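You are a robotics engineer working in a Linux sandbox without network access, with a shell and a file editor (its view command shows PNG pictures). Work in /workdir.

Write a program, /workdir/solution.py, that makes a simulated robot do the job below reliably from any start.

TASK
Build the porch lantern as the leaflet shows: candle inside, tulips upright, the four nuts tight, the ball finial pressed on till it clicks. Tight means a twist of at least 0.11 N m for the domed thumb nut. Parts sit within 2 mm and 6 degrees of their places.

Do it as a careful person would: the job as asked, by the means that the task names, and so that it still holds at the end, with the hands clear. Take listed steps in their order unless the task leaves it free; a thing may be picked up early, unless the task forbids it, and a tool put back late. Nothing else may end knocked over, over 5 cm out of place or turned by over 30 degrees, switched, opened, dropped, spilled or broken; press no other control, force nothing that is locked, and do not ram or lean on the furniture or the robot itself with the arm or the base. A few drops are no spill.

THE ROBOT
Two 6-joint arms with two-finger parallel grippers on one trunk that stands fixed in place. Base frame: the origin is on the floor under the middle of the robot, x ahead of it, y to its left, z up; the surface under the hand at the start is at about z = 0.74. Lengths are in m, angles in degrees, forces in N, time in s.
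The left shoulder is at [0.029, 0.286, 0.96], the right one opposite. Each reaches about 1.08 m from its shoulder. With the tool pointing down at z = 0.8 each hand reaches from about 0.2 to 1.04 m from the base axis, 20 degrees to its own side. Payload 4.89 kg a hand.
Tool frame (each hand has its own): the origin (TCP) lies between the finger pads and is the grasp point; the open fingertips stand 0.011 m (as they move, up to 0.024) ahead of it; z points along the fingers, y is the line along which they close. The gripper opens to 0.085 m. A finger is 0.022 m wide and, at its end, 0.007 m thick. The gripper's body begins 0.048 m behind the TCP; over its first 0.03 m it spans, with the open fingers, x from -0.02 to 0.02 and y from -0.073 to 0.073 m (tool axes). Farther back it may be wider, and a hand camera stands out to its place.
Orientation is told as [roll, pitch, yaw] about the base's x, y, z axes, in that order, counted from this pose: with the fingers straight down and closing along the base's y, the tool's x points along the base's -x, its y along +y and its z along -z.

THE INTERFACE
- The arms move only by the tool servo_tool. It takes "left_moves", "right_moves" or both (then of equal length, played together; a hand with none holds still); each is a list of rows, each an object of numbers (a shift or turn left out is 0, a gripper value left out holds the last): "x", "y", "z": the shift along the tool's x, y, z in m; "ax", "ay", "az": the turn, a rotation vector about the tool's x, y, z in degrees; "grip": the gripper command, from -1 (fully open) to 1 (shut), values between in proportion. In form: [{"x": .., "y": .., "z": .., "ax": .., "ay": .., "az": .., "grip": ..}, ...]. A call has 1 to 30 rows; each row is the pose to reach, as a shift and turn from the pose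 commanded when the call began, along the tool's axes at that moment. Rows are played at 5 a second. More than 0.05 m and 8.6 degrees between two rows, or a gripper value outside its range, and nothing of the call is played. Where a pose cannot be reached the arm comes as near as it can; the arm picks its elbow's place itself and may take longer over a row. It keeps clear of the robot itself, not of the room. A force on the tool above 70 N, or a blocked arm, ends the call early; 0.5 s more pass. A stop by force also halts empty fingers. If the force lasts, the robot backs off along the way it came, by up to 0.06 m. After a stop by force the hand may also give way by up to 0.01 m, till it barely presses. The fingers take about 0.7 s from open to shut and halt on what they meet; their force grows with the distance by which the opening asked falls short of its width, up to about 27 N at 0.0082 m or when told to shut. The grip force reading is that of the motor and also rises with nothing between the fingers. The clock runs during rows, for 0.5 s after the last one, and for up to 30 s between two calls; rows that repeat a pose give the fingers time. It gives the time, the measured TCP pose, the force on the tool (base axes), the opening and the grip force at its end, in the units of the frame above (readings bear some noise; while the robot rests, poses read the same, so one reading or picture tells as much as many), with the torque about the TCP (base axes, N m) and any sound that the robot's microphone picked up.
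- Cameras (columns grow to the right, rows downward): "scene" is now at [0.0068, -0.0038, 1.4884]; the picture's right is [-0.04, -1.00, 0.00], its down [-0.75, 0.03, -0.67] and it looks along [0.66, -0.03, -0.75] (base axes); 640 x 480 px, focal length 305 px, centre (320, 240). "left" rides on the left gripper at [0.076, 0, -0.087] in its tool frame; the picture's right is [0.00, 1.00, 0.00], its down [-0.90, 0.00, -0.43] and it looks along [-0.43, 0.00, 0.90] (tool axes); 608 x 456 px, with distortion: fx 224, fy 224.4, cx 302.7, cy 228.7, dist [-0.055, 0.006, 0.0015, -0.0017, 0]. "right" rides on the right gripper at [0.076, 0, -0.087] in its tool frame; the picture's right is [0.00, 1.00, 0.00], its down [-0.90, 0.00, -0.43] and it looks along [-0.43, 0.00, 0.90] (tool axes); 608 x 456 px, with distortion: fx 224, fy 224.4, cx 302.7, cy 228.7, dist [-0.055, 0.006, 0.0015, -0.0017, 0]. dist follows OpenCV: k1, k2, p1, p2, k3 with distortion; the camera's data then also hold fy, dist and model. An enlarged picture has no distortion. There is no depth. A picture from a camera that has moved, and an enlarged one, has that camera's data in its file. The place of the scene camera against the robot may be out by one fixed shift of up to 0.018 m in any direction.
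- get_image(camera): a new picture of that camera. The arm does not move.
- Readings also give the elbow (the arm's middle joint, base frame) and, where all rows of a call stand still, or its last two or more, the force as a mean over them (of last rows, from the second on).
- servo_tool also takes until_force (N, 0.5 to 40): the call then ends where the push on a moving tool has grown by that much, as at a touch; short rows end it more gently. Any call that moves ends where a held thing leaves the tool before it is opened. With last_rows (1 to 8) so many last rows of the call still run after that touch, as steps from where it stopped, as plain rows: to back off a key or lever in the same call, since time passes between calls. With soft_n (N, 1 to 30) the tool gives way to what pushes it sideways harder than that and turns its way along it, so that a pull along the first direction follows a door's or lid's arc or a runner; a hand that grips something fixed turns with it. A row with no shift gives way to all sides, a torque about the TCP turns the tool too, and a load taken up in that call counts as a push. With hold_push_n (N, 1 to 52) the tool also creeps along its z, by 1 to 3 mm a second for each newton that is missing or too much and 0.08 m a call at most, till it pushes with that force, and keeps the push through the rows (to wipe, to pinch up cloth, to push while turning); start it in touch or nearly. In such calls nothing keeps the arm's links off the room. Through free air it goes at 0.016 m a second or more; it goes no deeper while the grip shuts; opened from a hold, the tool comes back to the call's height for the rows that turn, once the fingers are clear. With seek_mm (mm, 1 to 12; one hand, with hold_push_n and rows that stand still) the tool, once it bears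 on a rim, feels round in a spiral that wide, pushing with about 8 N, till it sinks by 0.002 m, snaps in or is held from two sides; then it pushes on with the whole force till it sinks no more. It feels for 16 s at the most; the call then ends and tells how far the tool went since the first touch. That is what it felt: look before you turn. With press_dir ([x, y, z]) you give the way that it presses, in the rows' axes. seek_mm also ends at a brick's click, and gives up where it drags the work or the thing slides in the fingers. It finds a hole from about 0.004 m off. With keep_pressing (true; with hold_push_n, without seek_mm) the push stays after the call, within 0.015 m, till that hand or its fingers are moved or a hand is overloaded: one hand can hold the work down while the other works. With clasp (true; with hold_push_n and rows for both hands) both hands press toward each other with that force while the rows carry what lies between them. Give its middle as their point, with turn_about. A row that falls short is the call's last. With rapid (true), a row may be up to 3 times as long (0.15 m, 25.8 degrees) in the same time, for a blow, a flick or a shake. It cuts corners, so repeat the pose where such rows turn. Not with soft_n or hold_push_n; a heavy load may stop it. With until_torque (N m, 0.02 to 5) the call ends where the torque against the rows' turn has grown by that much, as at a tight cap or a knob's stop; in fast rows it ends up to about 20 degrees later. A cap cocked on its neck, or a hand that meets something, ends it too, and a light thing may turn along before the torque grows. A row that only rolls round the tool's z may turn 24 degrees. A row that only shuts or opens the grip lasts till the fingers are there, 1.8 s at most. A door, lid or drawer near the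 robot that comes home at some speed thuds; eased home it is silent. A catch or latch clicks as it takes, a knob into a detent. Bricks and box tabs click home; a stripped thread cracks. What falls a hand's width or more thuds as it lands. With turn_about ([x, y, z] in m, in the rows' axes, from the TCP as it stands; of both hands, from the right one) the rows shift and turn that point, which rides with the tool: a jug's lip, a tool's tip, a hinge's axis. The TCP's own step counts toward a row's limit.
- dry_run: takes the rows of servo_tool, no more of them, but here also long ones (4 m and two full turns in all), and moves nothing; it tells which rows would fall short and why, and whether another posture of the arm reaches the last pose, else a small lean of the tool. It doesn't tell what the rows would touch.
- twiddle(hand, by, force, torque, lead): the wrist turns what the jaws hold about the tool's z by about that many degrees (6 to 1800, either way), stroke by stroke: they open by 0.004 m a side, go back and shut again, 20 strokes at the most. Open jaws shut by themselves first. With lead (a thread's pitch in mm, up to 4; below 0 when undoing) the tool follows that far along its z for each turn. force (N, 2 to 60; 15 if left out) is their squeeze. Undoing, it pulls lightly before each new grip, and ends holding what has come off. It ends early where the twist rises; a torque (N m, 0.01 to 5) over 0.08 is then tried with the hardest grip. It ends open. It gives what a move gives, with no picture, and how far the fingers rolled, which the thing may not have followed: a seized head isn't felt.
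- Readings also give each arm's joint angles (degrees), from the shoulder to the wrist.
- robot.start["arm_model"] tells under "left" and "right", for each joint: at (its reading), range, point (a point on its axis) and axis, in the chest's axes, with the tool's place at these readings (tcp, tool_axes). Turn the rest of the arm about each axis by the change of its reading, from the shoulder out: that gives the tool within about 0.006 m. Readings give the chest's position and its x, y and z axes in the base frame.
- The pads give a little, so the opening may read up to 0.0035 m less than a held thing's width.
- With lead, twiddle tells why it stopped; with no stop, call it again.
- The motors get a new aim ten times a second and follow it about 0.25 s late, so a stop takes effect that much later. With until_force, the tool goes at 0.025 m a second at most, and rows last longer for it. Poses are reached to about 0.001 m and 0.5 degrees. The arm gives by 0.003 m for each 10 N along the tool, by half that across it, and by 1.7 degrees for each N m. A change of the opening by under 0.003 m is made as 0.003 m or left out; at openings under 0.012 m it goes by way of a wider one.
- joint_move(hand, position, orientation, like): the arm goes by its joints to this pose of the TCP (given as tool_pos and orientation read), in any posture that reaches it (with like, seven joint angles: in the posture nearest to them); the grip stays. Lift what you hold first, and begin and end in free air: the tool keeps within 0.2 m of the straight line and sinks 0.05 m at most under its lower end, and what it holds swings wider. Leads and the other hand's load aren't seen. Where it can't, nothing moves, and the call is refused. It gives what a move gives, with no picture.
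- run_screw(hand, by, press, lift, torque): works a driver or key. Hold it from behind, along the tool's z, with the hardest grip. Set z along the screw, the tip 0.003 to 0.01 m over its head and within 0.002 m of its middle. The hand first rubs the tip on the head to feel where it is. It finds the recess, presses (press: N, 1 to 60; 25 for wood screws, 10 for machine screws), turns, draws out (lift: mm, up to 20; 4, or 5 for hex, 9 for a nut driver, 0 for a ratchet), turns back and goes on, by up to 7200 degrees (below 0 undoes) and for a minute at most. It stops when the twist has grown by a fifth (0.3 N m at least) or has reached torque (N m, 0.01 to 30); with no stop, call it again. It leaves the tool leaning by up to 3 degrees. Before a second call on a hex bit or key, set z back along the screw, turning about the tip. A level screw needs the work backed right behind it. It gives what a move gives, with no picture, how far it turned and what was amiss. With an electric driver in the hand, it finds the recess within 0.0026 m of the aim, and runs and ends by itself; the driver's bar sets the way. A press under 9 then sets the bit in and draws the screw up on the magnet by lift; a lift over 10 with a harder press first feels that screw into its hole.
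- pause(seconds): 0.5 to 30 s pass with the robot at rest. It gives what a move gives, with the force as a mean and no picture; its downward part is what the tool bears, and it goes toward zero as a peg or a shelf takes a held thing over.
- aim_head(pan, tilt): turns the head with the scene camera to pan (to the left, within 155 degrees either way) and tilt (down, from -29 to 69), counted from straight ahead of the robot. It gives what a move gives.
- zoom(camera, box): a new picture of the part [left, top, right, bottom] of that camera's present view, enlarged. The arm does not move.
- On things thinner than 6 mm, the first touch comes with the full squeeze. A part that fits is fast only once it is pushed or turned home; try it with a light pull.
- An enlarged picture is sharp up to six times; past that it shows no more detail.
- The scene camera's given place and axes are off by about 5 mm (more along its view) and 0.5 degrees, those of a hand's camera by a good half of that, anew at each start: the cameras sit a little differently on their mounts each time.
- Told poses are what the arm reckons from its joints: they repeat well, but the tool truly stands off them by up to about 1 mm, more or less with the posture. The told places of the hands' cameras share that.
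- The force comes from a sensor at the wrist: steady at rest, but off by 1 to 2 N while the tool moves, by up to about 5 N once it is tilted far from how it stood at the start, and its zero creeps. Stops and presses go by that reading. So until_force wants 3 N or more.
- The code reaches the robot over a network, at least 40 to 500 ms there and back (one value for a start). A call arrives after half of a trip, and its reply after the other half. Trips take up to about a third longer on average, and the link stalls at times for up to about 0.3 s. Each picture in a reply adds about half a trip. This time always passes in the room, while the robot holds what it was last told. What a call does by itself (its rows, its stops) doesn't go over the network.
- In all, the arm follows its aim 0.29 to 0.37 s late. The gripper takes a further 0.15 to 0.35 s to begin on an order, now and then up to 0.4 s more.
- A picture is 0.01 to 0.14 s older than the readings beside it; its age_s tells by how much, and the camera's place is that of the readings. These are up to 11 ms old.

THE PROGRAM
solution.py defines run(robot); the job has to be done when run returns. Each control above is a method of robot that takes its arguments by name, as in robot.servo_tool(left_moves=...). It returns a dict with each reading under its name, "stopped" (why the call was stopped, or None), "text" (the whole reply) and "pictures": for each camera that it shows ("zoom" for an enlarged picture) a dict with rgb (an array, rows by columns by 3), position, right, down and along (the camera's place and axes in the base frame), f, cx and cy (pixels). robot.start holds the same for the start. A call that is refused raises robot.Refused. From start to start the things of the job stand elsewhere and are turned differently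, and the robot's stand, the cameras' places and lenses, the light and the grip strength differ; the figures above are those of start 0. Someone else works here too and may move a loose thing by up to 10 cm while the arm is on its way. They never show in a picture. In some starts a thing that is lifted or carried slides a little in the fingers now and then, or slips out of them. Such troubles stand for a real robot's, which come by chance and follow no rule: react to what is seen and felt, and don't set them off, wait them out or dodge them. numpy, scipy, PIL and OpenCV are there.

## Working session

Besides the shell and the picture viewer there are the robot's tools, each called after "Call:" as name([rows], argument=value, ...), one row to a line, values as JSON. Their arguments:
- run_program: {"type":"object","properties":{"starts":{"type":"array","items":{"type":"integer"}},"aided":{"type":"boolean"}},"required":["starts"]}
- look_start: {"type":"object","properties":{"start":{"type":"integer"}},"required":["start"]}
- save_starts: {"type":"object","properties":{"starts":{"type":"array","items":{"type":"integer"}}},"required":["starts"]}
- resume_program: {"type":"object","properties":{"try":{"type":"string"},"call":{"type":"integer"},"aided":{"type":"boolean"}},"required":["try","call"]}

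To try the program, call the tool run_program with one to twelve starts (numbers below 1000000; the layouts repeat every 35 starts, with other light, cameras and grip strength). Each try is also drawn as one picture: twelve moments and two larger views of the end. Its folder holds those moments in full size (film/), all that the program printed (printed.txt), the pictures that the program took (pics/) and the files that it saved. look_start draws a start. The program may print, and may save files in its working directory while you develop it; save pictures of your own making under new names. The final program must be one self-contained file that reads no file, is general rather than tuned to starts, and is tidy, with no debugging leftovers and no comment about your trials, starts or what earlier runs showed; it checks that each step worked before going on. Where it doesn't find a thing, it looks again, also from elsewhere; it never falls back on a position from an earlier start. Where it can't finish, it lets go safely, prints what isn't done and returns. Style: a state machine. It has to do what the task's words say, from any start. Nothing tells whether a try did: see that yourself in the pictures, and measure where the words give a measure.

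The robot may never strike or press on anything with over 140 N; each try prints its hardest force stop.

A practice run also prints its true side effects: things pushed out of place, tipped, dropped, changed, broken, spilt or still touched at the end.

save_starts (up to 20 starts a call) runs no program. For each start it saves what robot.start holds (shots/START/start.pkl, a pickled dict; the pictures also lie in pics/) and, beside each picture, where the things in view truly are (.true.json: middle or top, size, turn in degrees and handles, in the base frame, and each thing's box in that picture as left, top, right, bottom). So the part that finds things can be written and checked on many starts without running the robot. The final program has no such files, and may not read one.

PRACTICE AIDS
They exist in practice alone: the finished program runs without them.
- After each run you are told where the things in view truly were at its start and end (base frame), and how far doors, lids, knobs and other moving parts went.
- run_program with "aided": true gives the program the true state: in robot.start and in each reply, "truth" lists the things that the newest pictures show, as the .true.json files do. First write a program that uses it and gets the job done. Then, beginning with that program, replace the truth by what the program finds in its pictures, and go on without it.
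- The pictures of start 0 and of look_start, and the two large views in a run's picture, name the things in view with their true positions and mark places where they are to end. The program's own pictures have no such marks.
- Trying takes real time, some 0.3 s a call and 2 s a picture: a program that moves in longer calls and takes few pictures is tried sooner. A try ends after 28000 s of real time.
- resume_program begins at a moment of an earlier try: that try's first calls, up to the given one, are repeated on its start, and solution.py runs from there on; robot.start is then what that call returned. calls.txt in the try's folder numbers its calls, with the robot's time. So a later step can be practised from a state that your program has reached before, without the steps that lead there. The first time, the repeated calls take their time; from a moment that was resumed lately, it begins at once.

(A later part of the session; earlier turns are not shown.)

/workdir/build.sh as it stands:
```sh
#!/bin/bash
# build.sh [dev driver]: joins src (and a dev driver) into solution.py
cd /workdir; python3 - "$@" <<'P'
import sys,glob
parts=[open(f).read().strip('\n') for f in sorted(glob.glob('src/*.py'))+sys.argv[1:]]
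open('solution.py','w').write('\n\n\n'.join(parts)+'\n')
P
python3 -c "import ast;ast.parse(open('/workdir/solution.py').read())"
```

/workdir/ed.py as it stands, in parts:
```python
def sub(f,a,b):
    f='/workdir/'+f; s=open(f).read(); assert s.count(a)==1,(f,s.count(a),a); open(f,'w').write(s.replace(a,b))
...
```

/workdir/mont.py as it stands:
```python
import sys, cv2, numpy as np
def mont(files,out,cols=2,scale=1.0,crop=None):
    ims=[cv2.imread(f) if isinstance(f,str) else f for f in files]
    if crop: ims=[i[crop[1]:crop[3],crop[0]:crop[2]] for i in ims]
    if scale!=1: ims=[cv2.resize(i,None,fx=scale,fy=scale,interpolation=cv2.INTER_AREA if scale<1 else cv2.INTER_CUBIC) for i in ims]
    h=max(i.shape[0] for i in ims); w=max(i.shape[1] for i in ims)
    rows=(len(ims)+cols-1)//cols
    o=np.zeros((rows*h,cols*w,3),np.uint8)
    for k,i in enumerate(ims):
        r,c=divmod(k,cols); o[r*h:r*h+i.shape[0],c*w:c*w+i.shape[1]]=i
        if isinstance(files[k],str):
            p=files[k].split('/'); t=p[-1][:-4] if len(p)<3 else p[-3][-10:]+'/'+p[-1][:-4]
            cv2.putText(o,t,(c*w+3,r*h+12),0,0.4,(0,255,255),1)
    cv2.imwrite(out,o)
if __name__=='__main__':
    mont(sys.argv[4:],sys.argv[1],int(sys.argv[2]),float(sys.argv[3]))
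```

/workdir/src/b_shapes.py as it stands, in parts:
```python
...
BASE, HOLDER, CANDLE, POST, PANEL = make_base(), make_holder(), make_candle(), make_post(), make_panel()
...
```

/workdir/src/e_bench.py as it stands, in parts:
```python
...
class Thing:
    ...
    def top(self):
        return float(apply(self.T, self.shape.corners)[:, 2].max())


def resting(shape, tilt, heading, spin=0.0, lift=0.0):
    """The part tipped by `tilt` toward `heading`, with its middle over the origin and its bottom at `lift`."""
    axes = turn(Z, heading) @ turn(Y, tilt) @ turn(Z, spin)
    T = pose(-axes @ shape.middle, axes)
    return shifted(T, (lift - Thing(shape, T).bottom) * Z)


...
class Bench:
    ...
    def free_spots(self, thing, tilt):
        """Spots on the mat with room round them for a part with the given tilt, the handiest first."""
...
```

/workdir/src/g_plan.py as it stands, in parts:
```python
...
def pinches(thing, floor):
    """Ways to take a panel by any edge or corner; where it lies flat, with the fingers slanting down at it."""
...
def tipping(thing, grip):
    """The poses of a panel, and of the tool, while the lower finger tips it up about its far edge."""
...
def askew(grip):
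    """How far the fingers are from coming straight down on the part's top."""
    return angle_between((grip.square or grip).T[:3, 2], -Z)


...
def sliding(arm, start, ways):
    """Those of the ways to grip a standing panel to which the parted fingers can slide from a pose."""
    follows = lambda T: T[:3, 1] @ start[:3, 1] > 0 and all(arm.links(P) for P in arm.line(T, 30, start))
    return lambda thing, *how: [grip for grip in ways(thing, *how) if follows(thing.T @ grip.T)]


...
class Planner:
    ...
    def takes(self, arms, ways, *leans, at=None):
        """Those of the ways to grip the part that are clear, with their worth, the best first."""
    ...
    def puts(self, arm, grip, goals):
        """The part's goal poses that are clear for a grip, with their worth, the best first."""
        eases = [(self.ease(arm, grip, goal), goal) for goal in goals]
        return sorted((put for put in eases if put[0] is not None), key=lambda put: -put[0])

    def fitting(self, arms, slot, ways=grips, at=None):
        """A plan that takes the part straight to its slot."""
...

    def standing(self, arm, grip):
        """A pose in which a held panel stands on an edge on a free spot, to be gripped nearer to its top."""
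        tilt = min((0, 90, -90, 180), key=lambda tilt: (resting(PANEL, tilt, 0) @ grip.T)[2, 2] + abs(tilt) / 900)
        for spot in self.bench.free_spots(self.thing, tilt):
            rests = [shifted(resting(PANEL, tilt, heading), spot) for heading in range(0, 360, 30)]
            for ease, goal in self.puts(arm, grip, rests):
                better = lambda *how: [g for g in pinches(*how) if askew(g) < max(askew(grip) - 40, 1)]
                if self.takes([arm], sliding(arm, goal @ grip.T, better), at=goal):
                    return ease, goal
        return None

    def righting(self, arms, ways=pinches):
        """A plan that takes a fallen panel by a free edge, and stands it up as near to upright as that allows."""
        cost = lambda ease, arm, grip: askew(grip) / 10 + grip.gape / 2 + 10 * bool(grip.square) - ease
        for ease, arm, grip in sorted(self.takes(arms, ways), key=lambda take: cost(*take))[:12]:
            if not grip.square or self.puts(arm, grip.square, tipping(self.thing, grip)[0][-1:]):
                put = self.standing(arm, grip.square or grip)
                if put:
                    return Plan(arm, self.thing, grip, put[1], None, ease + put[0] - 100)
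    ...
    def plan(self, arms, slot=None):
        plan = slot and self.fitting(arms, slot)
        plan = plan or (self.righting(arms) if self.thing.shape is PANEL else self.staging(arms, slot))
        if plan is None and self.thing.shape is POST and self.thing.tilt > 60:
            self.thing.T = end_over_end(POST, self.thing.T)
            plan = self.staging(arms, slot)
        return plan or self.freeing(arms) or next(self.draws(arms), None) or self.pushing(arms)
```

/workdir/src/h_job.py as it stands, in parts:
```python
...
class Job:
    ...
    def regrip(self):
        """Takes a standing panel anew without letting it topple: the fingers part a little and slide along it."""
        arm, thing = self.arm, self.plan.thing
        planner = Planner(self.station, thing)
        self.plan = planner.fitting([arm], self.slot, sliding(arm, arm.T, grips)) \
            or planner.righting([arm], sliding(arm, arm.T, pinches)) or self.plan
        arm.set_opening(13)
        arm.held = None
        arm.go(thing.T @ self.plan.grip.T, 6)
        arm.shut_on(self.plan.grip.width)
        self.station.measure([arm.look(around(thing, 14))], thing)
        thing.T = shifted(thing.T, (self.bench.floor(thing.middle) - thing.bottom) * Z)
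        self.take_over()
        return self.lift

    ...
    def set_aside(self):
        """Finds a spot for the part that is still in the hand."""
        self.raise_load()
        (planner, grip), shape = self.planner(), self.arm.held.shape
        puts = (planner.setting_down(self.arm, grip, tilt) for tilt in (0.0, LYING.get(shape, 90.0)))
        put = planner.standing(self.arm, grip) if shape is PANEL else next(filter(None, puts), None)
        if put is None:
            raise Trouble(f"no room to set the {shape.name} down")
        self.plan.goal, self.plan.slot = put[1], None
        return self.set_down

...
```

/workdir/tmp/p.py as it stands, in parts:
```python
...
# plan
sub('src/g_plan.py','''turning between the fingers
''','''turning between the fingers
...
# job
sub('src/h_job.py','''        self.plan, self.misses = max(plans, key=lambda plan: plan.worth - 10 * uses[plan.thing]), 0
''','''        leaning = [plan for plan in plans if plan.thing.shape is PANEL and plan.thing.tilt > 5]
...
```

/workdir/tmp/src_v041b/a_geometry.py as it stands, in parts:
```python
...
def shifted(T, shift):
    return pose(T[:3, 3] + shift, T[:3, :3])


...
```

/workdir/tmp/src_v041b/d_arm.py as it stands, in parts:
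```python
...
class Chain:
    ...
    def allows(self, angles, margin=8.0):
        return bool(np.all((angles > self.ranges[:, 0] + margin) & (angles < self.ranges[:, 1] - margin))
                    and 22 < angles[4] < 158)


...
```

```bash
cd /workdir; python3 - <<'P'
from ed import sub,cut
sub('src/g_plan.py','''    def standing(self, arm, grip):
        """A pose in which a held panel stands on an edge on a free spot, to be gripped nearer to its top."""
        tilt = min((0, 90, -90, 180), key=lambda tilt: (resting(PANEL, tilt, 0) @ grip.T)[2, 2] + abs(tilt) / 900)
        for spot in self.bench.free_spots(self.thing, tilt):
            rests = [shifted(resting(PANEL, tilt, heading), spot) for heading in range(0, 360, 30)]
            for ease, goal in self.puts(arm, grip, rests):
                better = lambda *how: [g for g in pinches(*how) if askew(g) < max(askew(grip) - 40, 1)]
                if self.takes([arm], sliding(arm, goal @ grip.T, better), at=goal):
                    return ease, goal
        return None

    def righting(self, arms, ways=pinches):
        """A plan that takes a fallen panel by a free edge, and stands it up as near to upright as that allows."""
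        cost = lambda ease, arm, grip: askew(grip) / 10 + grip.gape / 2 + 10 * bool(grip.square) - ease
        for ease, arm, grip in sorted(self.takes(arms, ways), key=lambda take: cost(*take))[:12]:
            if not grip.square or self.puts(arm, grip.square, tipping(self.thing, grip)[0][-1:]):
                put = self.standing(arm, grip.square or grip)
''','''    def standing(self, arm, grip, slot):
        """A pose in which a held panel stands on an edge on a free spot, to be gripped nearer to its top."""
        tilt = min((0, 90, -90, 180), key=lambda tilt: (resting(PANEL, tilt, 0) @ grip.T)[2, 2] + abs(tilt) / 900)
        better = lambda *how: [other for other in pinches(*how) if askew(other) < askew(grip) - 40]
        for spot in self.bench.free_spots(self.thing, tilt):
            rests = [shifted(resting(PANEL, tilt, heading), spot) for heading in range(0, 360, 30)]
            for ease, goal in self.puts(arm, grip, rests)[:3]:
                ways = sliding(arm, goal @ grip.T, better if tilt else grips)
                if self.takes([arm], ways, at=goal) if tilt else self.fitting([arm], slot, ways, goal):
                    return ease, goal
        return None

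    def righting(self, arms, slot, ways=pinches):
        """A plan that takes a fallen panel by a free edge, and stands it up as near to upright as that allows."""
        cost = lambda ease, arm, grip: askew(grip) / 10 + grip.gape / 2 + 10 * bool(grip.square) - ease
        arms = [arm for arm in arms if self.fits_from_above(arm, slot)]
        for ease, arm, grip in sorted(self.takes(arms, ways), key=lambda take: cost(*take))[:12]:
            if not grip.square or self.puts(arm, grip.square, tipping(self.thing, grip)[0][-1:]):
                put = self.standing(arm, grip.square or grip, slot)
''')
sub('src/g_plan.py','''        arms = [arm for arm in arms if self.fits_from_above(arm, slot)]
''','''        seat = self.bench.base @ slot.T
        arms = [arm for arm in arms if self.takes([arm], grips, *self.hold.leans, at=seat)]
''')
sub('src/g_plan.py','self.righting(arms) if','self.righting(arms, slot) if')
sub('src/h_job.py','planner.righting([arm], sliding','planner.righting([arm], self.slot, sliding')
sub('src/h_job.py','planner.standing(self.arm, grip) if','planner.standing(self.arm, grip, self.slot) if')
P
cd dev;  export OMP_NUM_THREADS=1; (for k in flat ramp side; do timeout 170 python3 p1.py $k 1:1 3:2 5:3 7:4 9:5 11:6 13:7 19:8; done > ../tmp/a0.txt 2>&1) & (for k in steep sidesteep ; do timeout 170 python3 p1.py $k 1:1 3:2 5:3 7:4 9:5 11:6 13:7 19:8; done > ../tmp/a1.txt 2>&1); wait; cat ../tmp/a0.txt ../tmp/a1.txt | sed 's/| base.*| grasps//; s/ *\[[0-9]*\] leave panel//g' | cut -c1-200 | grep -v "is built"
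```

```text
flat 3 | 2  | 0 | 9s | # choose: no way to take a panel | # not done: panel
```

```bash
cd /workdir; ./build.sh dev/devlib.py dev/s3.py
```

```text
(no output)
```

Call:
run_program(starts=[1,3,5,7,9,11,13,19], aided=true)

```text
start 1: the program ran to its end; ended at 827 s after 327 calls; force stops 0; side effects: none; picture: runs/042_start1/film.png
truly, at the start (base frame, m): lantern base middle [0.575, 0.03, 0.828], turned 91.0 degrees; candle holder middle [0.529, -0.232, 0.758], turned -89.0 degrees; battery candle middle [0.433, -0.186, 0.78], turned -41.0 degrees; grooved corner post middle [0.534, 0.173, 0.809], turned -89.0 degrees; tulip panel middle [0.512, -0.107, 0.807], turned -89.0 degrees; grooved corner post middle [0.614, 0.174, 0.809], turned -89.0 degrees; tulip panel middle [0.557, -0.107, 0.807], turned -89.0 degrees; grooved corner post middle [0.533, 0.233, 0.809], turned 1.0 degrees; tulip panel middle [0.602, -0.106, 0.807], turned -89.0 degrees; grooved corner post middle [0.613, 0.234, 0.809], turned 1.0 degrees; tulip panel middle [0.647, -0.106, 0.807], turned -89.0 degrees; lantern top frame middle [0.607, 0.349, 0.766], turned -89.0 degrees; lantern roof middle [0.591, -0.341, 0.778], turned -49.0 degrees; domed thumb nut middle [0.442, 0.355, 0.756], turned -105.0 degrees; domed thumb nut middle [0.573, 0.231, 0.756], turned -28.0 degrees; domed thumb nut middle [0.475, 0.425, 0.756], turned 82.0 degrees
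truly, at the end (base frame, m): lantern base middle [0.575, 0.031, 0.828], turned 91.0 degrees; candle holder middle [0.574, 0.03, 0.776], turned -73.0 degrees; battery candle middle [0.575, 0.03, 0.801], turned -40.0 degrees; grooved corner post middle [0.623, 0.081, 0.827], turned -179.0 degrees; tulip panel middle [0.625, 0.032, 0.828], turned -88.0 degrees; grooved corner post middle [0.523, 0.079, 0.827], turned -90.0 degrees; tulip panel middle [0.576, -0.019, 0.828], turned -178.0 degrees; grooved corner post middle [0.626, -0.018, 0.827], turned 90.0 degrees; tulip panel middle [0.574, 0.08, 0.828], turned -178.0 degrees; grooved corner post middle [0.526, -0.021, 0.827], turned 1.0 degrees; tulip panel middle [0.524, 0.029, 0.828], turned 91.0 degrees; lantern top frame middle [0.607, 0.349, 0.766], turned -89.0 degrees; lantern roof middle [0.591, -0.341, 0.778], turned -49.0 degrees; domed thumb nut middle [0.442, 0.355, 0.756], turned -105.0 degrees; domed thumb nut middle [0.573, 0.231, 0.756], turned -28.0 degrees; domed thumb nut middle [0.475, 0.425, 0.756], turned 82.0 degrees
DROPPED [ 602. -106.  987.]
carry: injected drop
DROPPED [ 648. -106.  836.]
lift: injected drop
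DROPPED [579. -20. 993.]
carry: injected drop
the lantern is built

start 3: the program ran to its end; ended at 798 s after 317 calls; force stops 0; side effects: none; picture: runs/042_start3/film.png
truly, at the start (base frame, m): lantern base middle [0.474, 0.073, 0.828], turned -89.0 degrees; candle holder middle [0.353, -0.24, 0.758], turned -170.0 degrees; battery candle middle [0.3, -0.056, 0.78], turned 12.0 degrees; grooved corner post middle [0.432, 0.192, 0.809], turned -89.0 degrees; tulip panel middle [0.411, -0.088, 0.807], turned -89.0 degrees; grooved corner post middle [0.512, 0.193, 0.809], turned -89.0 degrees; tulip panel middle [0.456, -0.088, 0.807], turned -89.0 degrees; grooved corner post middle [0.431, 0.252, 0.809], turned 1.0 degrees; tulip panel middle [0.501, -0.087, 0.807], turned -89.0 degrees; grooved corner post middle [0.511, 0.253, 0.809], turned 1.0 degrees; tulip panel middle [0.545, -0.086, 0.807], turned -89.0 degrees; lantern top frame middle [0.505, 0.368, 0.766], turned -89.0 degrees; lantern roof middle [0.537, -0.247, 0.78], turned 166.0 degrees; domed thumb nut middle [0.296, 0.088, 0.756], turned -94.0 degrees; domed thumb nut middle [0.299, 0.261, 0.756], turned 58.0 degrees; domed thumb nut middle [0.613, 0.308, 0.748], turned 91.0 degrees
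truly, at the end (base frame, m): lantern base middle [0.473, 0.073, 0.828], turned -90.0 degrees; candle holder middle [0.473, 0.072, 0.776], turned -170.0 degrees; battery candle middle [0.474, 0.071, 0.801], turned -19.0 degrees; grooved corner post middle [0.523, 0.123, 0.827], turned -179.0 degrees; tulip panel middle [0.524, 0.073, 0.828], turned -90.0 degrees; grooved corner post middle [0.423, 0.123, 0.827], turned -91.0 degrees; tulip panel middle [0.473, 0.022, 0.828], turned -180.0 degrees; grooved corner post middle [0.524, 0.023, 0.827], turned 90.0 degrees; tulip panel middle [0.446, 0.075, 0.824], turned -153.0 degrees; grooved corner post middle [0.423, 0.022, 0.827], turned 1.0 degrees; tulip panel middle [0.474, 0.122, 0.828], turned -180.0 degrees; lantern top frame middle [0.505, 0.368, 0.766], turned -89.0 degrees; lantern roof middle [0.538, -0.247, 0.78], turned 166.0 degrees; domed thumb nut middle [0.296, 0.088, 0.756], turned -94.0 degrees; domed thumb nut middle [0.299, 0.261, 0.756], turned 58.0 degrees; domed thumb nut middle [0.613, 0.308, 0.748], turned 91.0 degrees
DROPPED [497.  42. 994.]
carry: injected drop

start 5: the program ran to its end; ended at 824 s after 304 calls; force stops 0; side effects: none; picture: runs/042_start5/film.png
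truly, at the start (base frame, m): lantern base middle [0.775, 0.046, 0.828], turned -76.0 degrees; candle holder middle [0.716, -0.329, 0.758], turned -20.0 degrees; battery candle middle [0.54, -0.221, 0.78], turned -30.0 degrees; grooved corner post middle [0.698, 0.17, 0.809], turned -91.0 degrees; tulip panel middle [0.67, -0.11, 0.807], turned -91.0 degrees; grooved corner post middle [0.778, 0.169, 0.809], turned -91.0 degrees; tulip panel middle [0.715, -0.111, 0.807], turned -91.0 degrees; grooved corner post middle [0.699, 0.23, 0.809], turned -1.0 degrees; tulip panel middle [0.76, -0.111, 0.807], turned -91.0 degrees; grooved corner post middle [0.779, 0.229, 0.809], turned -1.0 degrees; tulip panel middle [0.805, -0.112, 0.807], turned -91.0 degrees; lantern top frame middle [0.776, 0.344, 0.766], turned -91.0 degrees; lantern roof middle [0.783, -0.247, 0.78], turned -91.0 degrees; domed thumb nut middle [0.576, 0.318, 0.756], turned -45.0 degrees; domed thumb nut middle [0.64, 0.144, 0.756], turned -51.0 degrees; domed thumb nut middle [0.683, 0.353, 0.756], turned 129.0 degrees
truly, at the end (base frame, m): lantern base middle [0.775, 0.045, 0.828], turned -76.0 degrees; candle holder middle [0.774, 0.046, 0.776], turned 8.0 degrees; battery candle middle [0.774, 0.045, 0.801], turned -17.0 degrees; grooved corner post middle [0.811, 0.106, 0.827], turned -167.0 degrees; tulip panel middle [0.823, 0.057, 0.828], turned -77.0 degrees; grooved corner post middle [0.714, 0.082, 0.827], turned -77.0 degrees; tulip panel middle [0.787, -0.004, 0.828], turned -167.0 degrees; grooved corner post middle [0.835, 0.008, 0.827], turned 104.0 degrees; tulip panel middle [0.788, -0.092, 0.819], turned -91.0 degrees; grooved corner post middle [0.738, -0.015, 0.827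], turned 12.0 degrees; tulip panel middle [0.808, -0.112, 0.807], turned -91.0 degrees; lantern top frame middle [0.776, 0.344, 0.766], turned -91.0 degrees; lantern roof middle [0.783, -0.247, 0.78], turned -91.0 degrees; domed thumb nut middle [0.576, 0.318, 0.756], turned -45.0 degrees; domed thumb nut middle [0.64, 0.144, 0.756], turned -51.0 degrees; domed thumb nut middle [0.683, 0.353, 0.756], turned 129.0 degrees
DROPPED [767. -91. 990.]
carry: injected drop
locate: the panel is not where it was
locate: the panel is not where it was

start 7: the program ran to its end; ended at 793 s after 323 calls; force stops 0; side effects: none; picture: runs/042_start7/film.png
truly, at the start (base frame, m): lantern base middle [0.682, 0.003, 0.828], turned 19.0 degrees; candle holder middle [0.634, -0.334, 0.758], turned -59.0 degrees; battery candle middle [0.519, -0.227, 0.78], turned 94.0 degrees; grooved corner post middle [0.648, 0.141, 0.809], turned -91.0 degrees; tulip panel middle [0.619, -0.139, 0.807], turned -91.0 degrees; grooved corner post middle [0.728, 0.14, 0.809], turned -91.0 degrees; tulip panel middle [0.664, -0.139, 0.807], turned -91.0 degrees; grooved corner post middle [0.649, 0.201, 0.809], turned -1.0 degrees; tulip panel middle [0.709, -0.14, 0.807], turned -91.0 degrees; grooved corner post middle [0.729, 0.2, 0.809], turned -1.0 degrees; tulip panel middle [0.754, -0.141, 0.807], turned -91.0 degrees; lantern top frame middle [0.726, 0.315, 0.766], turned -91.0 degrees; lantern roof middle [0.814, -0.278, 0.778], turned -39.0 degrees; domed thumb nut middle [0.768, 0.126, 0.756], turned 22.0 degrees; domed thumb nut middle [0.525, 0.225, 0.756], turned 71.0 degrees; domed thumb nut middle [0.537, 0.101, 0.756], turned -120.0 degrees
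truly, at the end (base frame, m): lantern base middle [0.681, 0.004, 0.828], turned 18.0 degrees; candle holder middle [0.681, 0.004, 0.776], turned -36.0 degrees; battery candle middle [0.681, 0.004, 0.801], turned 101.0 degrees; grooved corner post middle [0.714, 0.067, 0.827], turned -162.0 degrees; tulip panel middle [0.728, 0.019, 0.828], turned -72.0 degrees; grooved corner post middle [0.618, 0.036, 0.827], turned -72.0 degrees; tulip panel middle [0.696, -0.043, 0.828], turned 17.0 degrees; grooved corner post middle [0.744, -0.029, 0.827], turned 108.0 degrees; tulip panel middle [0.667, 0.052, 0.828], turned -162.0 degrees; grooved corner post middle [0.649, -0.059, 0.827], turned 18.0 degrees; tulip panel middle [0.633, -0.011, 0.828], turned -72.0 degrees; lantern top frame middle [0.726, 0.315, 0.766], turned -91.0 degrees; lantern roof middle [0.814, -0.278, 0.778], turned -38.0 degrees; domed thumb nut middle [0.525, 0.225, 0.756], turned 71.0 degrees; domed thumb nut middle [0.537, 0.101, 0.756], turned -120.0 degrees; domed thumb nut middle [0.52, 0.282, 0.756], turned 97.0 degrees
approach: the candle is not where it was
DROPPED [ 665. -140.  987.]
carry: injected drop
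DROPPED [ 754. -142.  987.]
carry: injected drop
the lantern is built

start 9: the program ran to its end; ended at 821 s after 313 calls; force stops 0; side effects: none; picture: runs/042_start9/film.png
truly, at the start (base frame, m): lantern base middle [0.485, 0.11, 0.828], turned -90.0 degrees; candle holder middle [0.452, -0.224, 0.758], turned 76.0 degrees; battery candle middle [0.333, 0.168, 0.78], turned 16.0 degrees; grooved corner post middle [0.445, 0.23, 0.809], turned -90.0 degrees; tulip panel middle [0.42, -0.05, 0.807], turned -90.0 degrees; grooved corner post middle [0.525, 0.23, 0.809], turned -90.0 degrees; tulip panel middle [0.465, -0.05, 0.807], turned -90.0 degrees; grooved corner post middle [0.445, 0.29, 0.809], turned 0.0 degrees; tulip panel middle [0.51, -0.05, 0.807], turned -90.0 degrees; grooved corner post middle [0.525, 0.29, 0.809], turned 0.0 degrees; tulip panel middle [0.555, -0.05, 0.807], turned -90.0 degrees; lantern top frame middle [0.52, 0.405, 0.766], turned -90.0 degrees; lantern roof middle [0.567, -0.25, 0.78], turned -40.0 degrees; domed thumb nut middle [0.568, 0.227, 0.756], turned -33.0 degrees; domed thumb nut middle [0.308, 0.093, 0.756], turned -57.0 degrees; domed thumb nut middle [0.593, 0.266, 0.756], turned -13.0 degrees
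truly, at the end (base frame, m): lantern base middle [0.485, 0.11, 0.828], turned -90.0 degrees; candle holder middle [0.485, 0.109, 0.776], turned 76.0 degrees; battery candle middle [0.485, 0.108, 0.801], turned 16.0 degrees; grooved corner post middle [0.535, 0.16, 0.827], turned 180.0 degrees; tulip panel middle [0.535, 0.11, 0.828], turned -90.0 degrees; grooved corner post middle [0.435, 0.06, 0.827], turned -1.0 degrees; tulip panel middle [0.462, 0.122, 0.822], turned -171.0 degrees; grooved corner post middle [0.535, 0.06, 0.827], turned 90.0 degrees; tulip panel middle [0.485, 0.16, 0.828], turned 180.0 degrees; grooved corner post middle [0.435, 0.16, 0.827], turned -90.0 degrees; tulip panel middle [0.485, 0.06, 0.828], turned -180.0 degrees; lantern top frame middle [0.52, 0.405, 0.766], turned -90.0 degrees; lantern roof middle [0.567, -0.25, 0.78], turned -40.0 degrees; domed thumb nut middle [0.568, 0.227, 0.756], turned -33.0 degrees; domed thumb nut middle [0.308, 0.093, 0.756], turned -57.0 degrees; domed thumb nut middle [0.593, 0.266, 0.756], turned -13.0 degrees
DROPPED [464. -50. 838.]
lift: injected drop
DROPPED [489. 126. 998.]
carry: injected drop

start 11: the program ran to its end; ended at 1008 s after 351 calls; force stops 0; side effects: none; picture: runs/042_start11/film.png
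truly, at the start (base frame, m): lantern base middle [0.713, 0.027, 0.828], turned -162.0 degrees; candle holder middle [0.641, -0.241, 0.758], turned 27.0 degrees; battery candle middle [0.564, 0.057, 0.78], turned 64.0 degrees; grooved corner post middle [0.689, 0.16, 0.809], turned -91.0 degrees; tulip panel middle [0.661, -0.119, 0.807], turned -91.0 degrees; grooved corner post middle [0.769, 0.159, 0.809], turned -91.0 degrees; tulip panel middle [0.706, -0.12, 0.807], turned -91.0 degrees; grooved corner post middle [0.69, 0.22, 0.809], turned -1.0 degrees; tulip panel middle [0.751, -0.12, 0.807], turned -91.0 degrees; grooved corner post middle [0.77, 0.219, 0.809], turned -1.0 degrees; tulip panel middle [0.796, -0.121, 0.807], turned -91.0 degrees; lantern top frame middle [0.766, 0.334, 0.766], turned -91.0 degrees; lantern roof middle [0.848, -0.331, 0.779], turned 1.0 degrees; domed thumb nut middle [0.614, -0.191, 0.756], turned -94.0 degrees; domed thumb nut middle [0.638, 0.215, 0.756], turned 37.0 degrees; domed thumb nut middle [0.545, 0.176, 0.756], turned 140.0 degrees
truly, at the end (base frame, m): lantern base middle [0.713, 0.027, 0.828], turned -162.0 degrees; candle holder middle [0.713, 0.027, 0.776], turned 75.0 degrees; battery candle middle [0.714, 0.027, 0.801], turned 98.0 degrees; grooved corner post middle [0.746, 0.09, 0.827], turned -162.0 degrees; tulip panel middle [0.762, 0.042, 0.828], turned -72.0 degrees; grooved corner post middle [0.651, 0.059, 0.827], turned -72.0 degrees; tulip panel middle [0.666, 0.012, 0.828], turned -72.0 degrees; grooved corner post middle [0.777, -0.005, 0.827], turned 108.0 degrees; tulip panel middle [0.698, 0.074, 0.828], turned -162.0 degrees; grooved corner post middle [0.681, -0.036, 0.827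], turned 18.0 degrees; tulip panel middle [0.728, -0.02, 0.828], turned -162.0 degrees; lantern top frame middle [0.766, 0.334, 0.766], turned -91.0 degrees; lantern roof middle [0.849, -0.33, 0.779], turned 0.0 degrees; domed thumb nut middle [0.614, -0.191, 0.756], turned -94.0 degrees; domed thumb nut middle [0.638, 0.215, 0.756], turned 37.0 degrees; domed thumb nut middle [0.545, 0.176, 0.756], turned 140.0 degrees
DROPPED [ 660. -119.  957.]
carry: injected drop
DROPPED [723. -57. 992.]
carry: injected drop
locate: the panel is not where it was
locate: the panel is not where it was
locate: the panel is not where it was
locate: the panel is not where it was
grasp: the fingers missed the panel
locate: the panel is not where it was
the lantern is built

start 13: the program ran to its end; ended at 1110 s after 312 calls; force stops 0; side effects: none; picture: runs/042_start13/film.png
truly, at the start (base frame, m): lantern base middle [0.421, -0.051, 0.828], turned -114.0 degrees; candle holder middle [0.402, -0.434, 0.757], turned 3.0 degrees; battery candle middle [0.278, -0.267, 0.78], turned -5.0 degrees; grooved corner post middle [0.396, 0.07, 0.809], turned -91.0 degrees; tulip panel middle [0.367, -0.209, 0.807], turned -91.0 degrees; grooved corner post middle [0.476, 0.069, 0.809], turned -91.0 degrees; tulip panel middle [0.412, -0.21, 0.807], turned -91.0 degrees; grooved corner post middle [0.396, 0.13, 0.809], turned -1.0 degrees; tulip panel middle [0.457, -0.211, 0.807], turned -91.0 degrees; grooved corner post middle [0.476, 0.129, 0.809], turned -1.0 degrees; tulip panel middle [0.502, -0.211, 0.807], turned -91.0 degrees; lantern top frame middle [0.473, 0.244, 0.766], turned -91.0 degrees; lantern roof middle [0.533, -0.423, 0.78], turned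 33.0 degrees; domed thumb nut middle [0.282, 0.038, 0.756], turned 73.0 degrees; domed thumb nut middle [0.246, 0.203, 0.756], turned 24.0 degrees; domed thumb nut middle [0.344, 0.185, 0.756], turned 60.0 degrees
truly, at the end (base frame, m): lantern base middle [0.42, -0.051, 0.828], turned -114.0 degrees; candle holder middle [0.42, -0.051, 0.776], turned 97.0 degrees; battery candle middle [0.42, -0.051, 0.801], turned 49.0 degrees; grooved corner post middle [0.487, -0.027, 0.827], turned 156.0 degrees; tulip panel middle [0.332, -0.177, 0.763], turned -125.0 degrees; grooved corner post middle [0.395, 0.015, 0.827], turned -115.0 degrees; tulip panel middle [0.466, -0.072, 0.828], turned -115.0 degrees; grooved corner post middle [0.445, -0.118, 0.827], turned 66.0 degrees; tulip panel middle [0.441, -0.006, 0.828], turned 155.0 degrees; grooved corner post middle [0.353, -0.076, 0.827], turned -24.0 degrees; tulip panel middle [0.399, -0.097, 0.828], turned 155.0 degrees; lantern top frame middle [0.473, 0.244, 0.766], turned -91.0 degrees; lantern roof middle [0.533, -0.423, 0.78], turned 33.0 degrees; domed thumb nut middle [0.282, 0.038, 0.756], turned 73.0 degrees; domed thumb nut middle [0.246, 0.203, 0.756], turned 24.0 degrees; domed thumb nut middle [0.344, 0.185, 0.756], turned 60.0 degrees
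DROPPED [ 367. -209.  927.]
carry: injected drop
choose: no way to take a panel
choose: no way to take a panel
choose: no way to take a panel
choose: no way to take a panel
choose: no way to take a panel
choose: no way to take a panel
choose: no way to take a panel
choose: no way to take a panel
choose: no way to take a panel
choose: no way to take a panel
choose: no way to take a panel
choose: no way to take a panel
choose: no way to take a panel
not done: panel

start 19: the program ran to its end; ended at 1179 s after 424 calls; force stops 0; side effects: none; picture: runs/042_start19/film.png
truly, at the start (base frame, m): lantern base middle [0.41, 0.065, 0.828], turned 90.0 degrees; candle holder middle [0.478, -0.317, 0.758], turned 120.0 degrees; battery candle middle [0.217, -0.078, 0.775], turned 41.0 degrees; grooved corner post middle [0.395, 0.18, 0.809], turned -90.0 degrees; tulip panel middle [0.37, -0.1, 0.807], turned -90.0 degrees; grooved corner post middle [0.475, 0.18, 0.809], turned -90.0 degrees; tulip panel middle [0.415, -0.1, 0.807], turned -90.0 degrees; grooved corner post middle [0.395, 0.24, 0.809], turned 0.0 degrees; tulip panel middle [0.46, -0.1, 0.807], turned -90.0 degrees; grooved corner post middle [0.475, 0.24, 0.809], turned 0.0 degrees; tulip panel middle [0.505, -0.1, 0.807], turned -90.0 degrees; lantern top frame middle [0.47, 0.355, 0.766], turned -90.0 degrees; lantern roof middle [0.345, -0.288, 0.78], turned -13.0 degrees; domed thumb nut middle [0.298, 0.372, 0.756], turned -39.0 degrees; domed thumb nut middle [0.269, 0.176, 0.756], turned 148.0 degrees; domed thumb nut middle [0.53, 0.157, 0.756], turned -126.0 degrees
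truly, at the end (base frame, m): lantern base middle [0.412, 0.065, 0.828], turned 90.0 degrees; candle holder middle [0.412, 0.065, 0.776], turned 134.0 degrees; battery candle middle [0.412, 0.064, 0.801], turned -5.0 degrees; grooved corner post middle [0.462, 0.114, 0.827], turned 179.0 degrees; tulip panel middle [0.41, -0.075, 0.807], turned -90.0 degrees; grooved corner post middle [0.361, 0.015, 0.827], turned -1.0 degrees; tulip panel middle [0.42, -0.1, 0.807], turned -90.0 degrees; grooved corner post middle [0.462, 0.014, 0.827], turned 90.0 degrees; tulip panel middle [0.395, -0.053, 0.81], turned 147.0 degrees; grooved corner post middle [0.362, 0.115, 0.827], turned -90.0 degrees; tulip panel middle [0.462, 0.065, 0.828], turned -90.0 degrees; lantern top frame middle [0.471, 0.355, 0.766], turned -90.0 degrees; lantern roof middle [0.347, -0.288, 0.78], turned -13.0 degrees; domed thumb nut middle [0.299, 0.371, 0.756], turned -38.0 degrees; domed thumb nut middle [0.27, 0.176, 0.756], turned 148.0 degrees; domed thumb nut middle [0.531, 0.158, 0.756], turned -126.0 degrees
DROPPED [392. -70. 995.]
carry: injected drop
grasp: the fingers missed the panel
grasp: the fingers missed the panel
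DROPPED [ 460. -100.  837.]
lift: injected drop
DROPPED [448.  14. 998.]
carry: injected drop
grasp: the fingers missed the panel
grasp: the fingers missed the panel
grasp: the fingers missed the panel
grasp: the fingers missed the panel
grasp: the fingers missed the panel
grasp: the fingers missed the panel
grasp: the fingers missed the panel
grasp: the fingers missed the panel
grasp: the fingers missed the panel
grasp: the fingers missed the panel
grasp: the fingers missed the panel
not done: panel, panel, panel
```

```bash
cd /workdir; ls runs/042_start*/h*_0.jpg; python3 mont.py tmp/m.png 4 0.62 runs/042_start1/h00_0.jpg runs/042_start3/h00_0.jpg runs/042_start5/h00_0.jpg runs/042_start7/h01_0.jpg runs/042_start9/h01_0.jpg runs/042_start11/h01_0.jpg runs/042_start13/h00_0.jpg runs/042_start19/h00_0.jpg
```

```text
runs/042_start1/h00_0.jpg
runs/042_start1/h01_0.jpg
runs/042_start11/h00_0.jpg
runs/042_start11/h01_0.jpg
runs/042_start11/h02_0.jpg
runs/042_start11/h03_0.jpg
runs/042_start11/h04_0.jpg
runs/042_start11/h05_0.jpg
runs/042_start11/h06_0.jpg
runs/042_start11/h07_0.jpg
runs/042_start13/h00_0.jpg
runs/042_start13/h01_0.jpg
runs/042_start13/h02_0.jpg
runs/042_start13/h03_0.jpg
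runs/042_start13/h04_0.jpg
runs/042_start13/h05_0.jpg
runs/042_start13/h06_0.jpg
runs/042_start13/h07_0.jpg
runs/042_start13/h08_0.jpg
runs/042_start13/h09_0.jpg
runs/042_start13/h10_0.jpg
runs/042_start13/h11_0.jpg
runs/042_start13/h12_0.jpg
runs/042_start19/h00_0.jpg
runs/042_start19/h01_0.jpg
runs/042_start19/h02_0.jpg
runs/042_start19/h03_0.jpg
runs/042_start19/h04_0.jpg
runs/042_start19/h05_0.jpg
runs/042_start19/h06_0.jpg
runs/042_start19/h07_0.jpg
runs/042_start19/h08_0.jpg
runs/042_start19/h09_0.jpg
runs/042_start19/h10_0.jpg
runs/042_start19/h11_0.jpg
runs/042_start19/h12_0.jpg
runs/042_start19/h13_0.jpg
runs/042_start19/h14_0.jpg
runs/042_start3/h00_0.jpg
runs/042_start3/h01_0.jpg
runs/042_start3/h02_0.jpg
runs/042_start3/h03_0.jpg
runs/042_start3/h04_0.jpg
runs/042_start3/h05_0.jpg
runs/042_start3/h06_0.jpg
runs/042_start3/h07_0.jpg
runs/042_start3/h08_0.jpg
runs/042_start3/h09_0.jpg
runs/042_start3/h10_0.jpg
runs/042_start3/h11_0.jpg
runs/042_start3/h12_0.jpg
runs/042_start3/h13_0.jpg
runs/042_start3/h14_0.jpg
runs/042_start3/h15_0.jpg
runs/042_start3/h16_0.jpg
runs/042_start5/h00_0.jpg
runs/042_start5/h01_0.jpg
runs/042_start5/h02_0.jpg
runs/042_start5/h03_0.jpg
runs/042_start5/h04_0.jpg
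runs/042_start5/h05_0.jpg
runs/042_start5/h06_0.jpg
runs/042_start5/h07_0.jpg
runs/042_start5/h08_0.jpg
runs/042_start5/h09_0.jpg
runs/042_start5/h10_0.jpg
runs/042_start5/h11_0.jpg
runs/042_start5/h12_0.jpg
runs/042_start5/h13_0.jpg
runs/042_start5/h14_0.jpg
runs/042_start5/h15_0.jpg
runs/042_start5/h16_0.jpg
runs/042_start5/h17_0.jpg
runs/042_start5/h18_0.jpg
runs/042_start7/h00_0.jpg
runs/042_start7/h01_0.jpg
runs/042_start7/h02_0.jpg
runs/042_start9/h00_0.jpg
runs/042_start9/h01_0.jpg
runs/042_start9/h02_0.jpg
runs/042_start9/h03_0.jpg
runs/042_start9/h04_0.jpg
runs/042_start9/h05_0.jpg
runs/042_start9/h06_0.jpg
runs/042_start9/h07_0.jpg
runs/042_start9/h08_0.jpg
runs/042_start9/h09_0.jpg
runs/042_start9/h10_0.jpg
runs/042_start9/h11_0.jpg
runs/042_start9/h12_0.jpg
runs/042_start9/h13_0.jpg
runs/042_start9/h14_0.jpg
runs/042_start9/h15_0.jpg
runs/042_start9/h16_0.jpg
```

View /workdir/tmp/m.png

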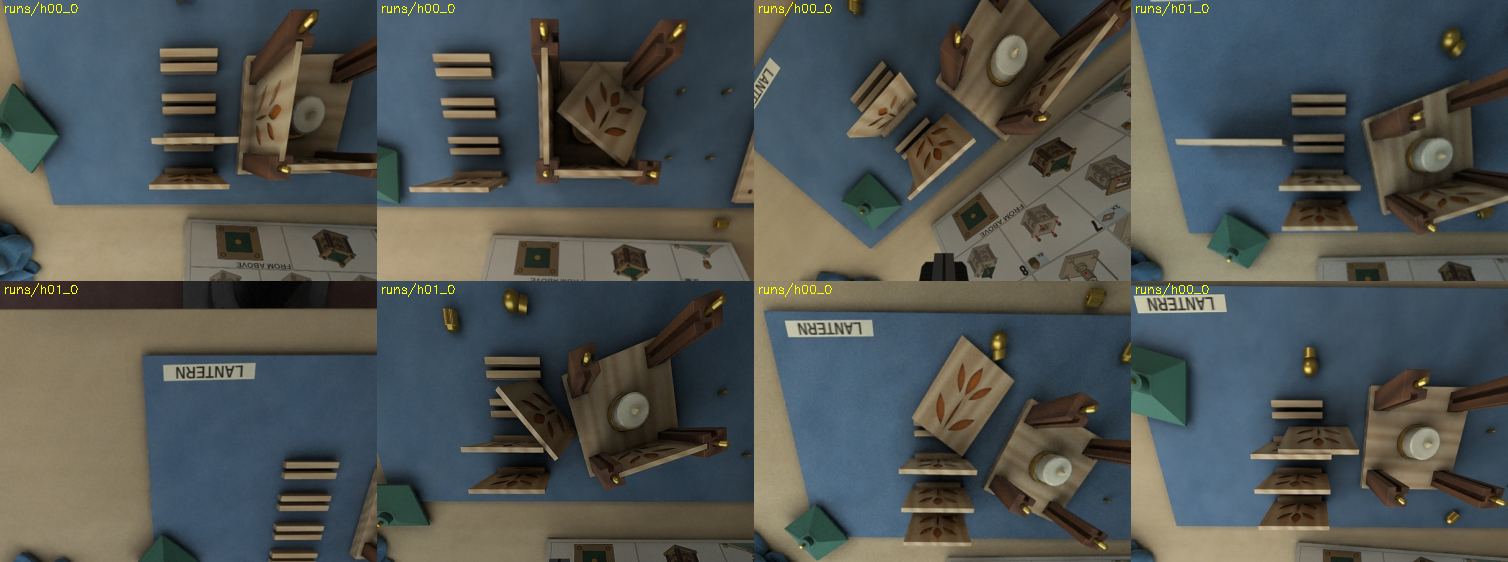

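```bash
cd /workdir; for s in 11 13 5; do echo "=== $s"; awk '/DROPPED/{f=1} f' runs/042_start$s/log.txt | grep -v "verify\|lantern\|  . held\|align\|lower\|tulip 0\|EXTRA" | cut -c1-210 | head -n $([ $s = 11 ] && echo 110 || echo 28) | sed 's/TRUTH.*/TRUTH/'; done; grep TRUTH runs/042_start13/log.txt | head -1 | cut -c1-700
```

```text
=== 11
  . DROPPED [ 659.92 -118.9   957.01]
# carry: injected drop
  . 
 [200 t=447 k59] recover panel right
 [200 t=447 k59] choose panel 
 [200 t=447 k59] hunt panel 
  . TRUTH
  . found a panel [ 660.9 -117.9  807.1] tilt 0.01 merit 0.95
 [204 t=456 k63] choose panel 
 [204 t=456 k63] locate panel right
  . measure panel [ 660.89 -118.04  749.12    0.01   -0.     89.1 ] 0.97 0.87 98
 [206 t=492 k64] approach panel right
  . plan fit [  0.     0.   104.43 180.     0.   180.  ] [ 660.91 -118.04  853.55  179.99    0.    -90.9 ] 11.08
  . measure panel [ 660.82 -118.    749.21    0.01    0.01   89.06] 0.92 0.93 169
 [209 t=499 k65] grasp panel right
  . free [-0.18  0.44  0.24  0.01 -0.21 -0.04]
  . grasp 33.0 4.8 5.2 [0.5 0.2 0. ] [-0.18  0.44  0.24  0.01 -0.21 -0.04]
 [213 t=507 k65] lift panel right
 [215 t=509 k66] carry panel right
 [219 t=516 k69] insert panel right
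 [221 t=525 k69] release panel right
 [223 t=529 k69] check panel right
  . fitted panel [-0.   -0.01 -0.06 -0.22  0.   -0.07] 0.97 1.0 52 0.97 0.95
# fitted a panel
 [224 t=529 k71] choose panel right
 [224 t=529 k71] locate panel right
  . measure panel [ 705.85 -119.51  749.12    0.01    0.     89.2 ] 0.97 0.88 98
 [226 t=535 k72] approach panel right
  . plan fit [  0.     0.   104.43 180.     0.   180.  ] [ 705.88 -119.5   853.55  179.99   -0.    -90.8 ] 11.89
  . measure panel [ 705.68 -119.48  749.31   -0.      0.01   89.19] 0.88 0.93 184
 [228 t=540 k73] grasp panel right
  . free [-0.37  0.19 -0.56 -0.1  -0.41 -0.31]
  . grasp 33.0 4.8 5.2 [0.  0.2 0.3] [-0.37 -0.01  0.64 -0.1  -0.41 -0.31]
 [232 t=549 k73] lift panel right
 [234 t=550 k74] carry panel right
  . DROPPED [723.06 -57.31 991.53]
# carry: injected drop
  . 
 [237 t=558 k74] recover panel right
 [237 t=558 k74] choose panel 
 [237 t=558 k74] hunt panel 
  . TRUTH
  . found a panel [728.8 -90.5 807.1] tilt 0.02 merit 0.78
 [241 t=565 k78] choose panel 
 [241 t=565 k78] locate panel right
  . measure panel [ 795.86 -120.74  749.14    0.02    0.01   89.16] 0.88 0.78 98
 [243 t=601 k79] approach panel right
  . plan fit [  0.     0.   104.43 180.     0.   180.  ] [ 795.9  -120.73  853.56  179.98   -0.01  -90.84] 11.47
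  . measure panel [ 795.69 -120.68  749.36   -0.01    0.02   89.15] 0.83 0.89 167
 [246 t=608 k80] grasp panel right
  . free [ 0.44 -0.23  0.09  0.09 -0.12 -0.35]
  . grasp 32.8 4.8 5.2 [ 0.1  0.3 -0.5] [ 0.44 -0.23  0.09  0.09 -0.12 -0.35]
 [250 t=616 k80] lift panel right
 [252 t=618 k81] carry panel right
 [256 t=627 k84] insert panel right
 [258 t=636 k84] release panel right
 [260 t=640 k84] check panel right
  . fitted panel [-0.    0.01 -0.08  0.23  0.   -0.27] 0.96 1.0 52 0.96 0.93
# fitted a panel
 [261 t=640 k86] choose panel right
 [261 t=640 k86] locate panel right
  . measure panel [ 752.44 -119.83  749.14    0.05   -0.01   89.2 ] 0.9 0.91 86
 [263 t=644 k87] approach panel right
  . plan fit [  0.     0.   104.43 180.     0.   180.  ] [ 752.52 -119.85  853.57  179.95    0.01  -90.8 ] 8.0
  . measure panel [ 752.35 -119.84  749.28    0.03    0.01   89.05] 0.86 0.94 151
 [265 t=648 k88] grasp panel right
  . free [-0.31  0.31 -0.59  0.43 -0.01  0.25]
  . grasp 32.8 5.2 5.2 [-1.6  0.4  0.1] [-0.4   0.81 -0.59  0.03 -0.01  0.05]
 [269 t=656 k88] lift panel right
 [271 t=658 k89] carry panel right
 [276 t=668 k92] insert panel right
 [278 t=677 k92] release panel right
 [280 t=681 k92] check panel right
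  . fitted panel [-0.   -0.61  0.01 -0.02  0.    0.04] 0.99 1.0 59 0.99 0.97
# fitted a panel
 [281 t=681 k94] choose panel right
 [281 t=681 k94] locate panel right
  . measure panel [727.33 -91.89 749.09   0.02   0.01  39.73] 0.37 0.78 104
# locate: the panel is not where it was
  . 
 [283 t=685 k95] recover panel right
 [283 t=685 k95] choose panel 
 [283 t=685 k95] hunt panel 
  . TRUTH
  . found a panel [729.7 -91.9 807.1] tilt 0.08 merit 0.88
 [287 t=693 k99] choose panel 
 [287 t=693 k99] locate panel right
  . measure panel [727.06 -97.61 752.7   -0.62   2.95  38.82] 0.38 0.69 104
# locate: the panel is not where it was
  . 
 [289 t=728 k100] recover panel right
 [289 t=728 k100] choose panel 
 [289 t=728 k100] hunt panel 
  . TRUTH
  . found a panel [729.8 -91.8 807.1] tilt 0.16 merit 0.9
 [293 t=737 k104] choose panel 
 [293 t=737 k104] locate panel right
  . measure panel [729.29 -95.95 749.1    0.03   0.01  40.09] 0.38 0.71 103
# locate: the panel is not where it was
  . 
 [295 t=772 k105] recover panel right
 [295 t=772 k105] choose panel 
 [295 t=772 k105] hunt panel 
  . TRUTH
  . found a panel [729.7 -91.9 807.1] tilt 0.17 merit 0.89
 [299 t=781 k109] choose panel 
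 [299 t=781 k109] locate panel right
  . measure panel [729.19 -95.86 749.08   0.     0.01  40.05] 0.39 0.69 101
# locate: the panel is not where it was
  . 
=== 13
  . DROPPED [ 367.14 -208.71  927.06]
# carry: injected drop
  . 
 [197 t=451 k59] recover panel right
 [197 t=451 k59] choose panel 
 [197 t=451 k59] hunt panel 
  . TRUTH
  . found a panel [ 332.7 -177.2  763.8] tilt 97.44 merit 0.81
 [201 t=461 k63] choose panel 
 [201 t=461 k63] locate panel right
  . measure panel [ 412.27 -210.02  748.58    0.01   -0.     88.92] 0.97 0.85 97
 [203 t=497 k64] approach panel right
  . plan fit [  0.     0.   104.43 180.     0.   180.  ] [ 412.29 -210.03  853.    179.99    0.    -91.08] 14.31
  . measure panel [ 412.18 -210.02  748.69   -0.     -0.01   88.92] 0.95 0.93 168
 [206 t=504 k65] grasp panel right
  . free [-0.05 -0.62  0.02  0.3   0.31  0.02]
  . grasp 23.5 4.7 5.2 [-1.7  0.4  0.6] [-0.04 -0.32  0.02  0.1   0.31  0.02]
 [210 t=513 k65] lift panel right
 [212 t=514 k66] carry panel right
 [216 t=521 k69] insert panel right
 [218 t=531 k69] release panel right
 [220 t=534 k69] check panel right
  . fitted panel [-0.03 -0.    0.04 -0.21  0.03 -0.3 ] 0.98 1.0 52 0.98 0.95
# fitted a panel
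 [221 t=534 k71] choose panel right
 [221 t=534 k71] locate panel right
  . measure panel [ 457.07 -210.64  748.57    0.01   -0.01   89.26] 0.97 0.84 98
 [223 t=540 k72] approach panel right
=== 5
  . DROPPED [767.12 -90.93 990.45]
# carry: injected drop
  . 
 [226 t=522 k67] recover panel right
 [226 t=522 k67] choose panel 
 [226 t=522 k67] hunt panel 
  . TRUTH
 [230 t=531 k69] choose panel 
 [230 t=531 k69] locate panel right
  . measure panel [ 714.11 -110.89  749.7     0.01   -0.02   89.16] 0.97 0.88 98
 [232 t=567 k70] approach panel right
  . plan fit [  0.     0.   104.43 180.     0.   180.  ] [ 714.13 -110.92  854.13  179.99    0.02  -90.84] 11.52
  . measure panel [ 714.01 -110.86  749.84   -0.01   -0.02   89.17] 0.94 0.94 166
 [235 t=574 k71] grasp panel right
  . free [-0.4  -0.2  -0.33  0.09 -0.28 -0.03]
  . grasp 21.7 4.7 5.2 [ 0.8 -0.5  0.6] [-0.4  -0.2  -0.33  0.09 -0.28 -0.03]
 [239 t=583 k71] lift panel right
 [241 t=585 k72] carry panel right
 [245 t=594 k75] insert panel right
 [247 t=603 k75] release panel right
 [249 t=607 k75] check panel right
  . fitted panel [-0.04 -0.27  0.08 -0.3   0.04 -0.39] 0.91 0.99 59 0.91 0.88
# fitted a panel
 [250 t=607 k77] choose panel right
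 [250 t=607 k77] locate panel right
  . measure panel [ 802.52 -110.9   756.38    1.76    1.     88.57] 0.39 0.84 98
# locate: the panel is not where it was
  . 
  . TRUTH 0 [{'name': 'tulip panel', 'centre': [0.332, -0.177, 0.763], 'size': [0.087, 0.005, 0.116], 'yaw': -125.0, 'tilt': 98, 'foot_top_z': [0.749, 0.778]}, {'name': 'tulip panel', 'centre': [0.412, -0.21, 0.807], 'size': [0.087, 0.005, 0.116], 'yaw': -91.0, 'tilt': 0, 'foot_top_z': [0.749, 0.865]}, {'name': 'tulip panel', 'centre': [0.457, -0.211, 0.807], 'size': [0.087, 0.005, 0.116], 'yaw': -91.0, 'tilt': 0, 'foot_top_z': [0.749, 0.865]}, {'name': 'tulip panel', 'centre': [0.502, -0.211, 0.807], 'size': [0.087, 0.005, 0.116], 'yaw': -91.0, 'tilt': 0, 'foot_top_z': [0.749, 0.865]}]
```

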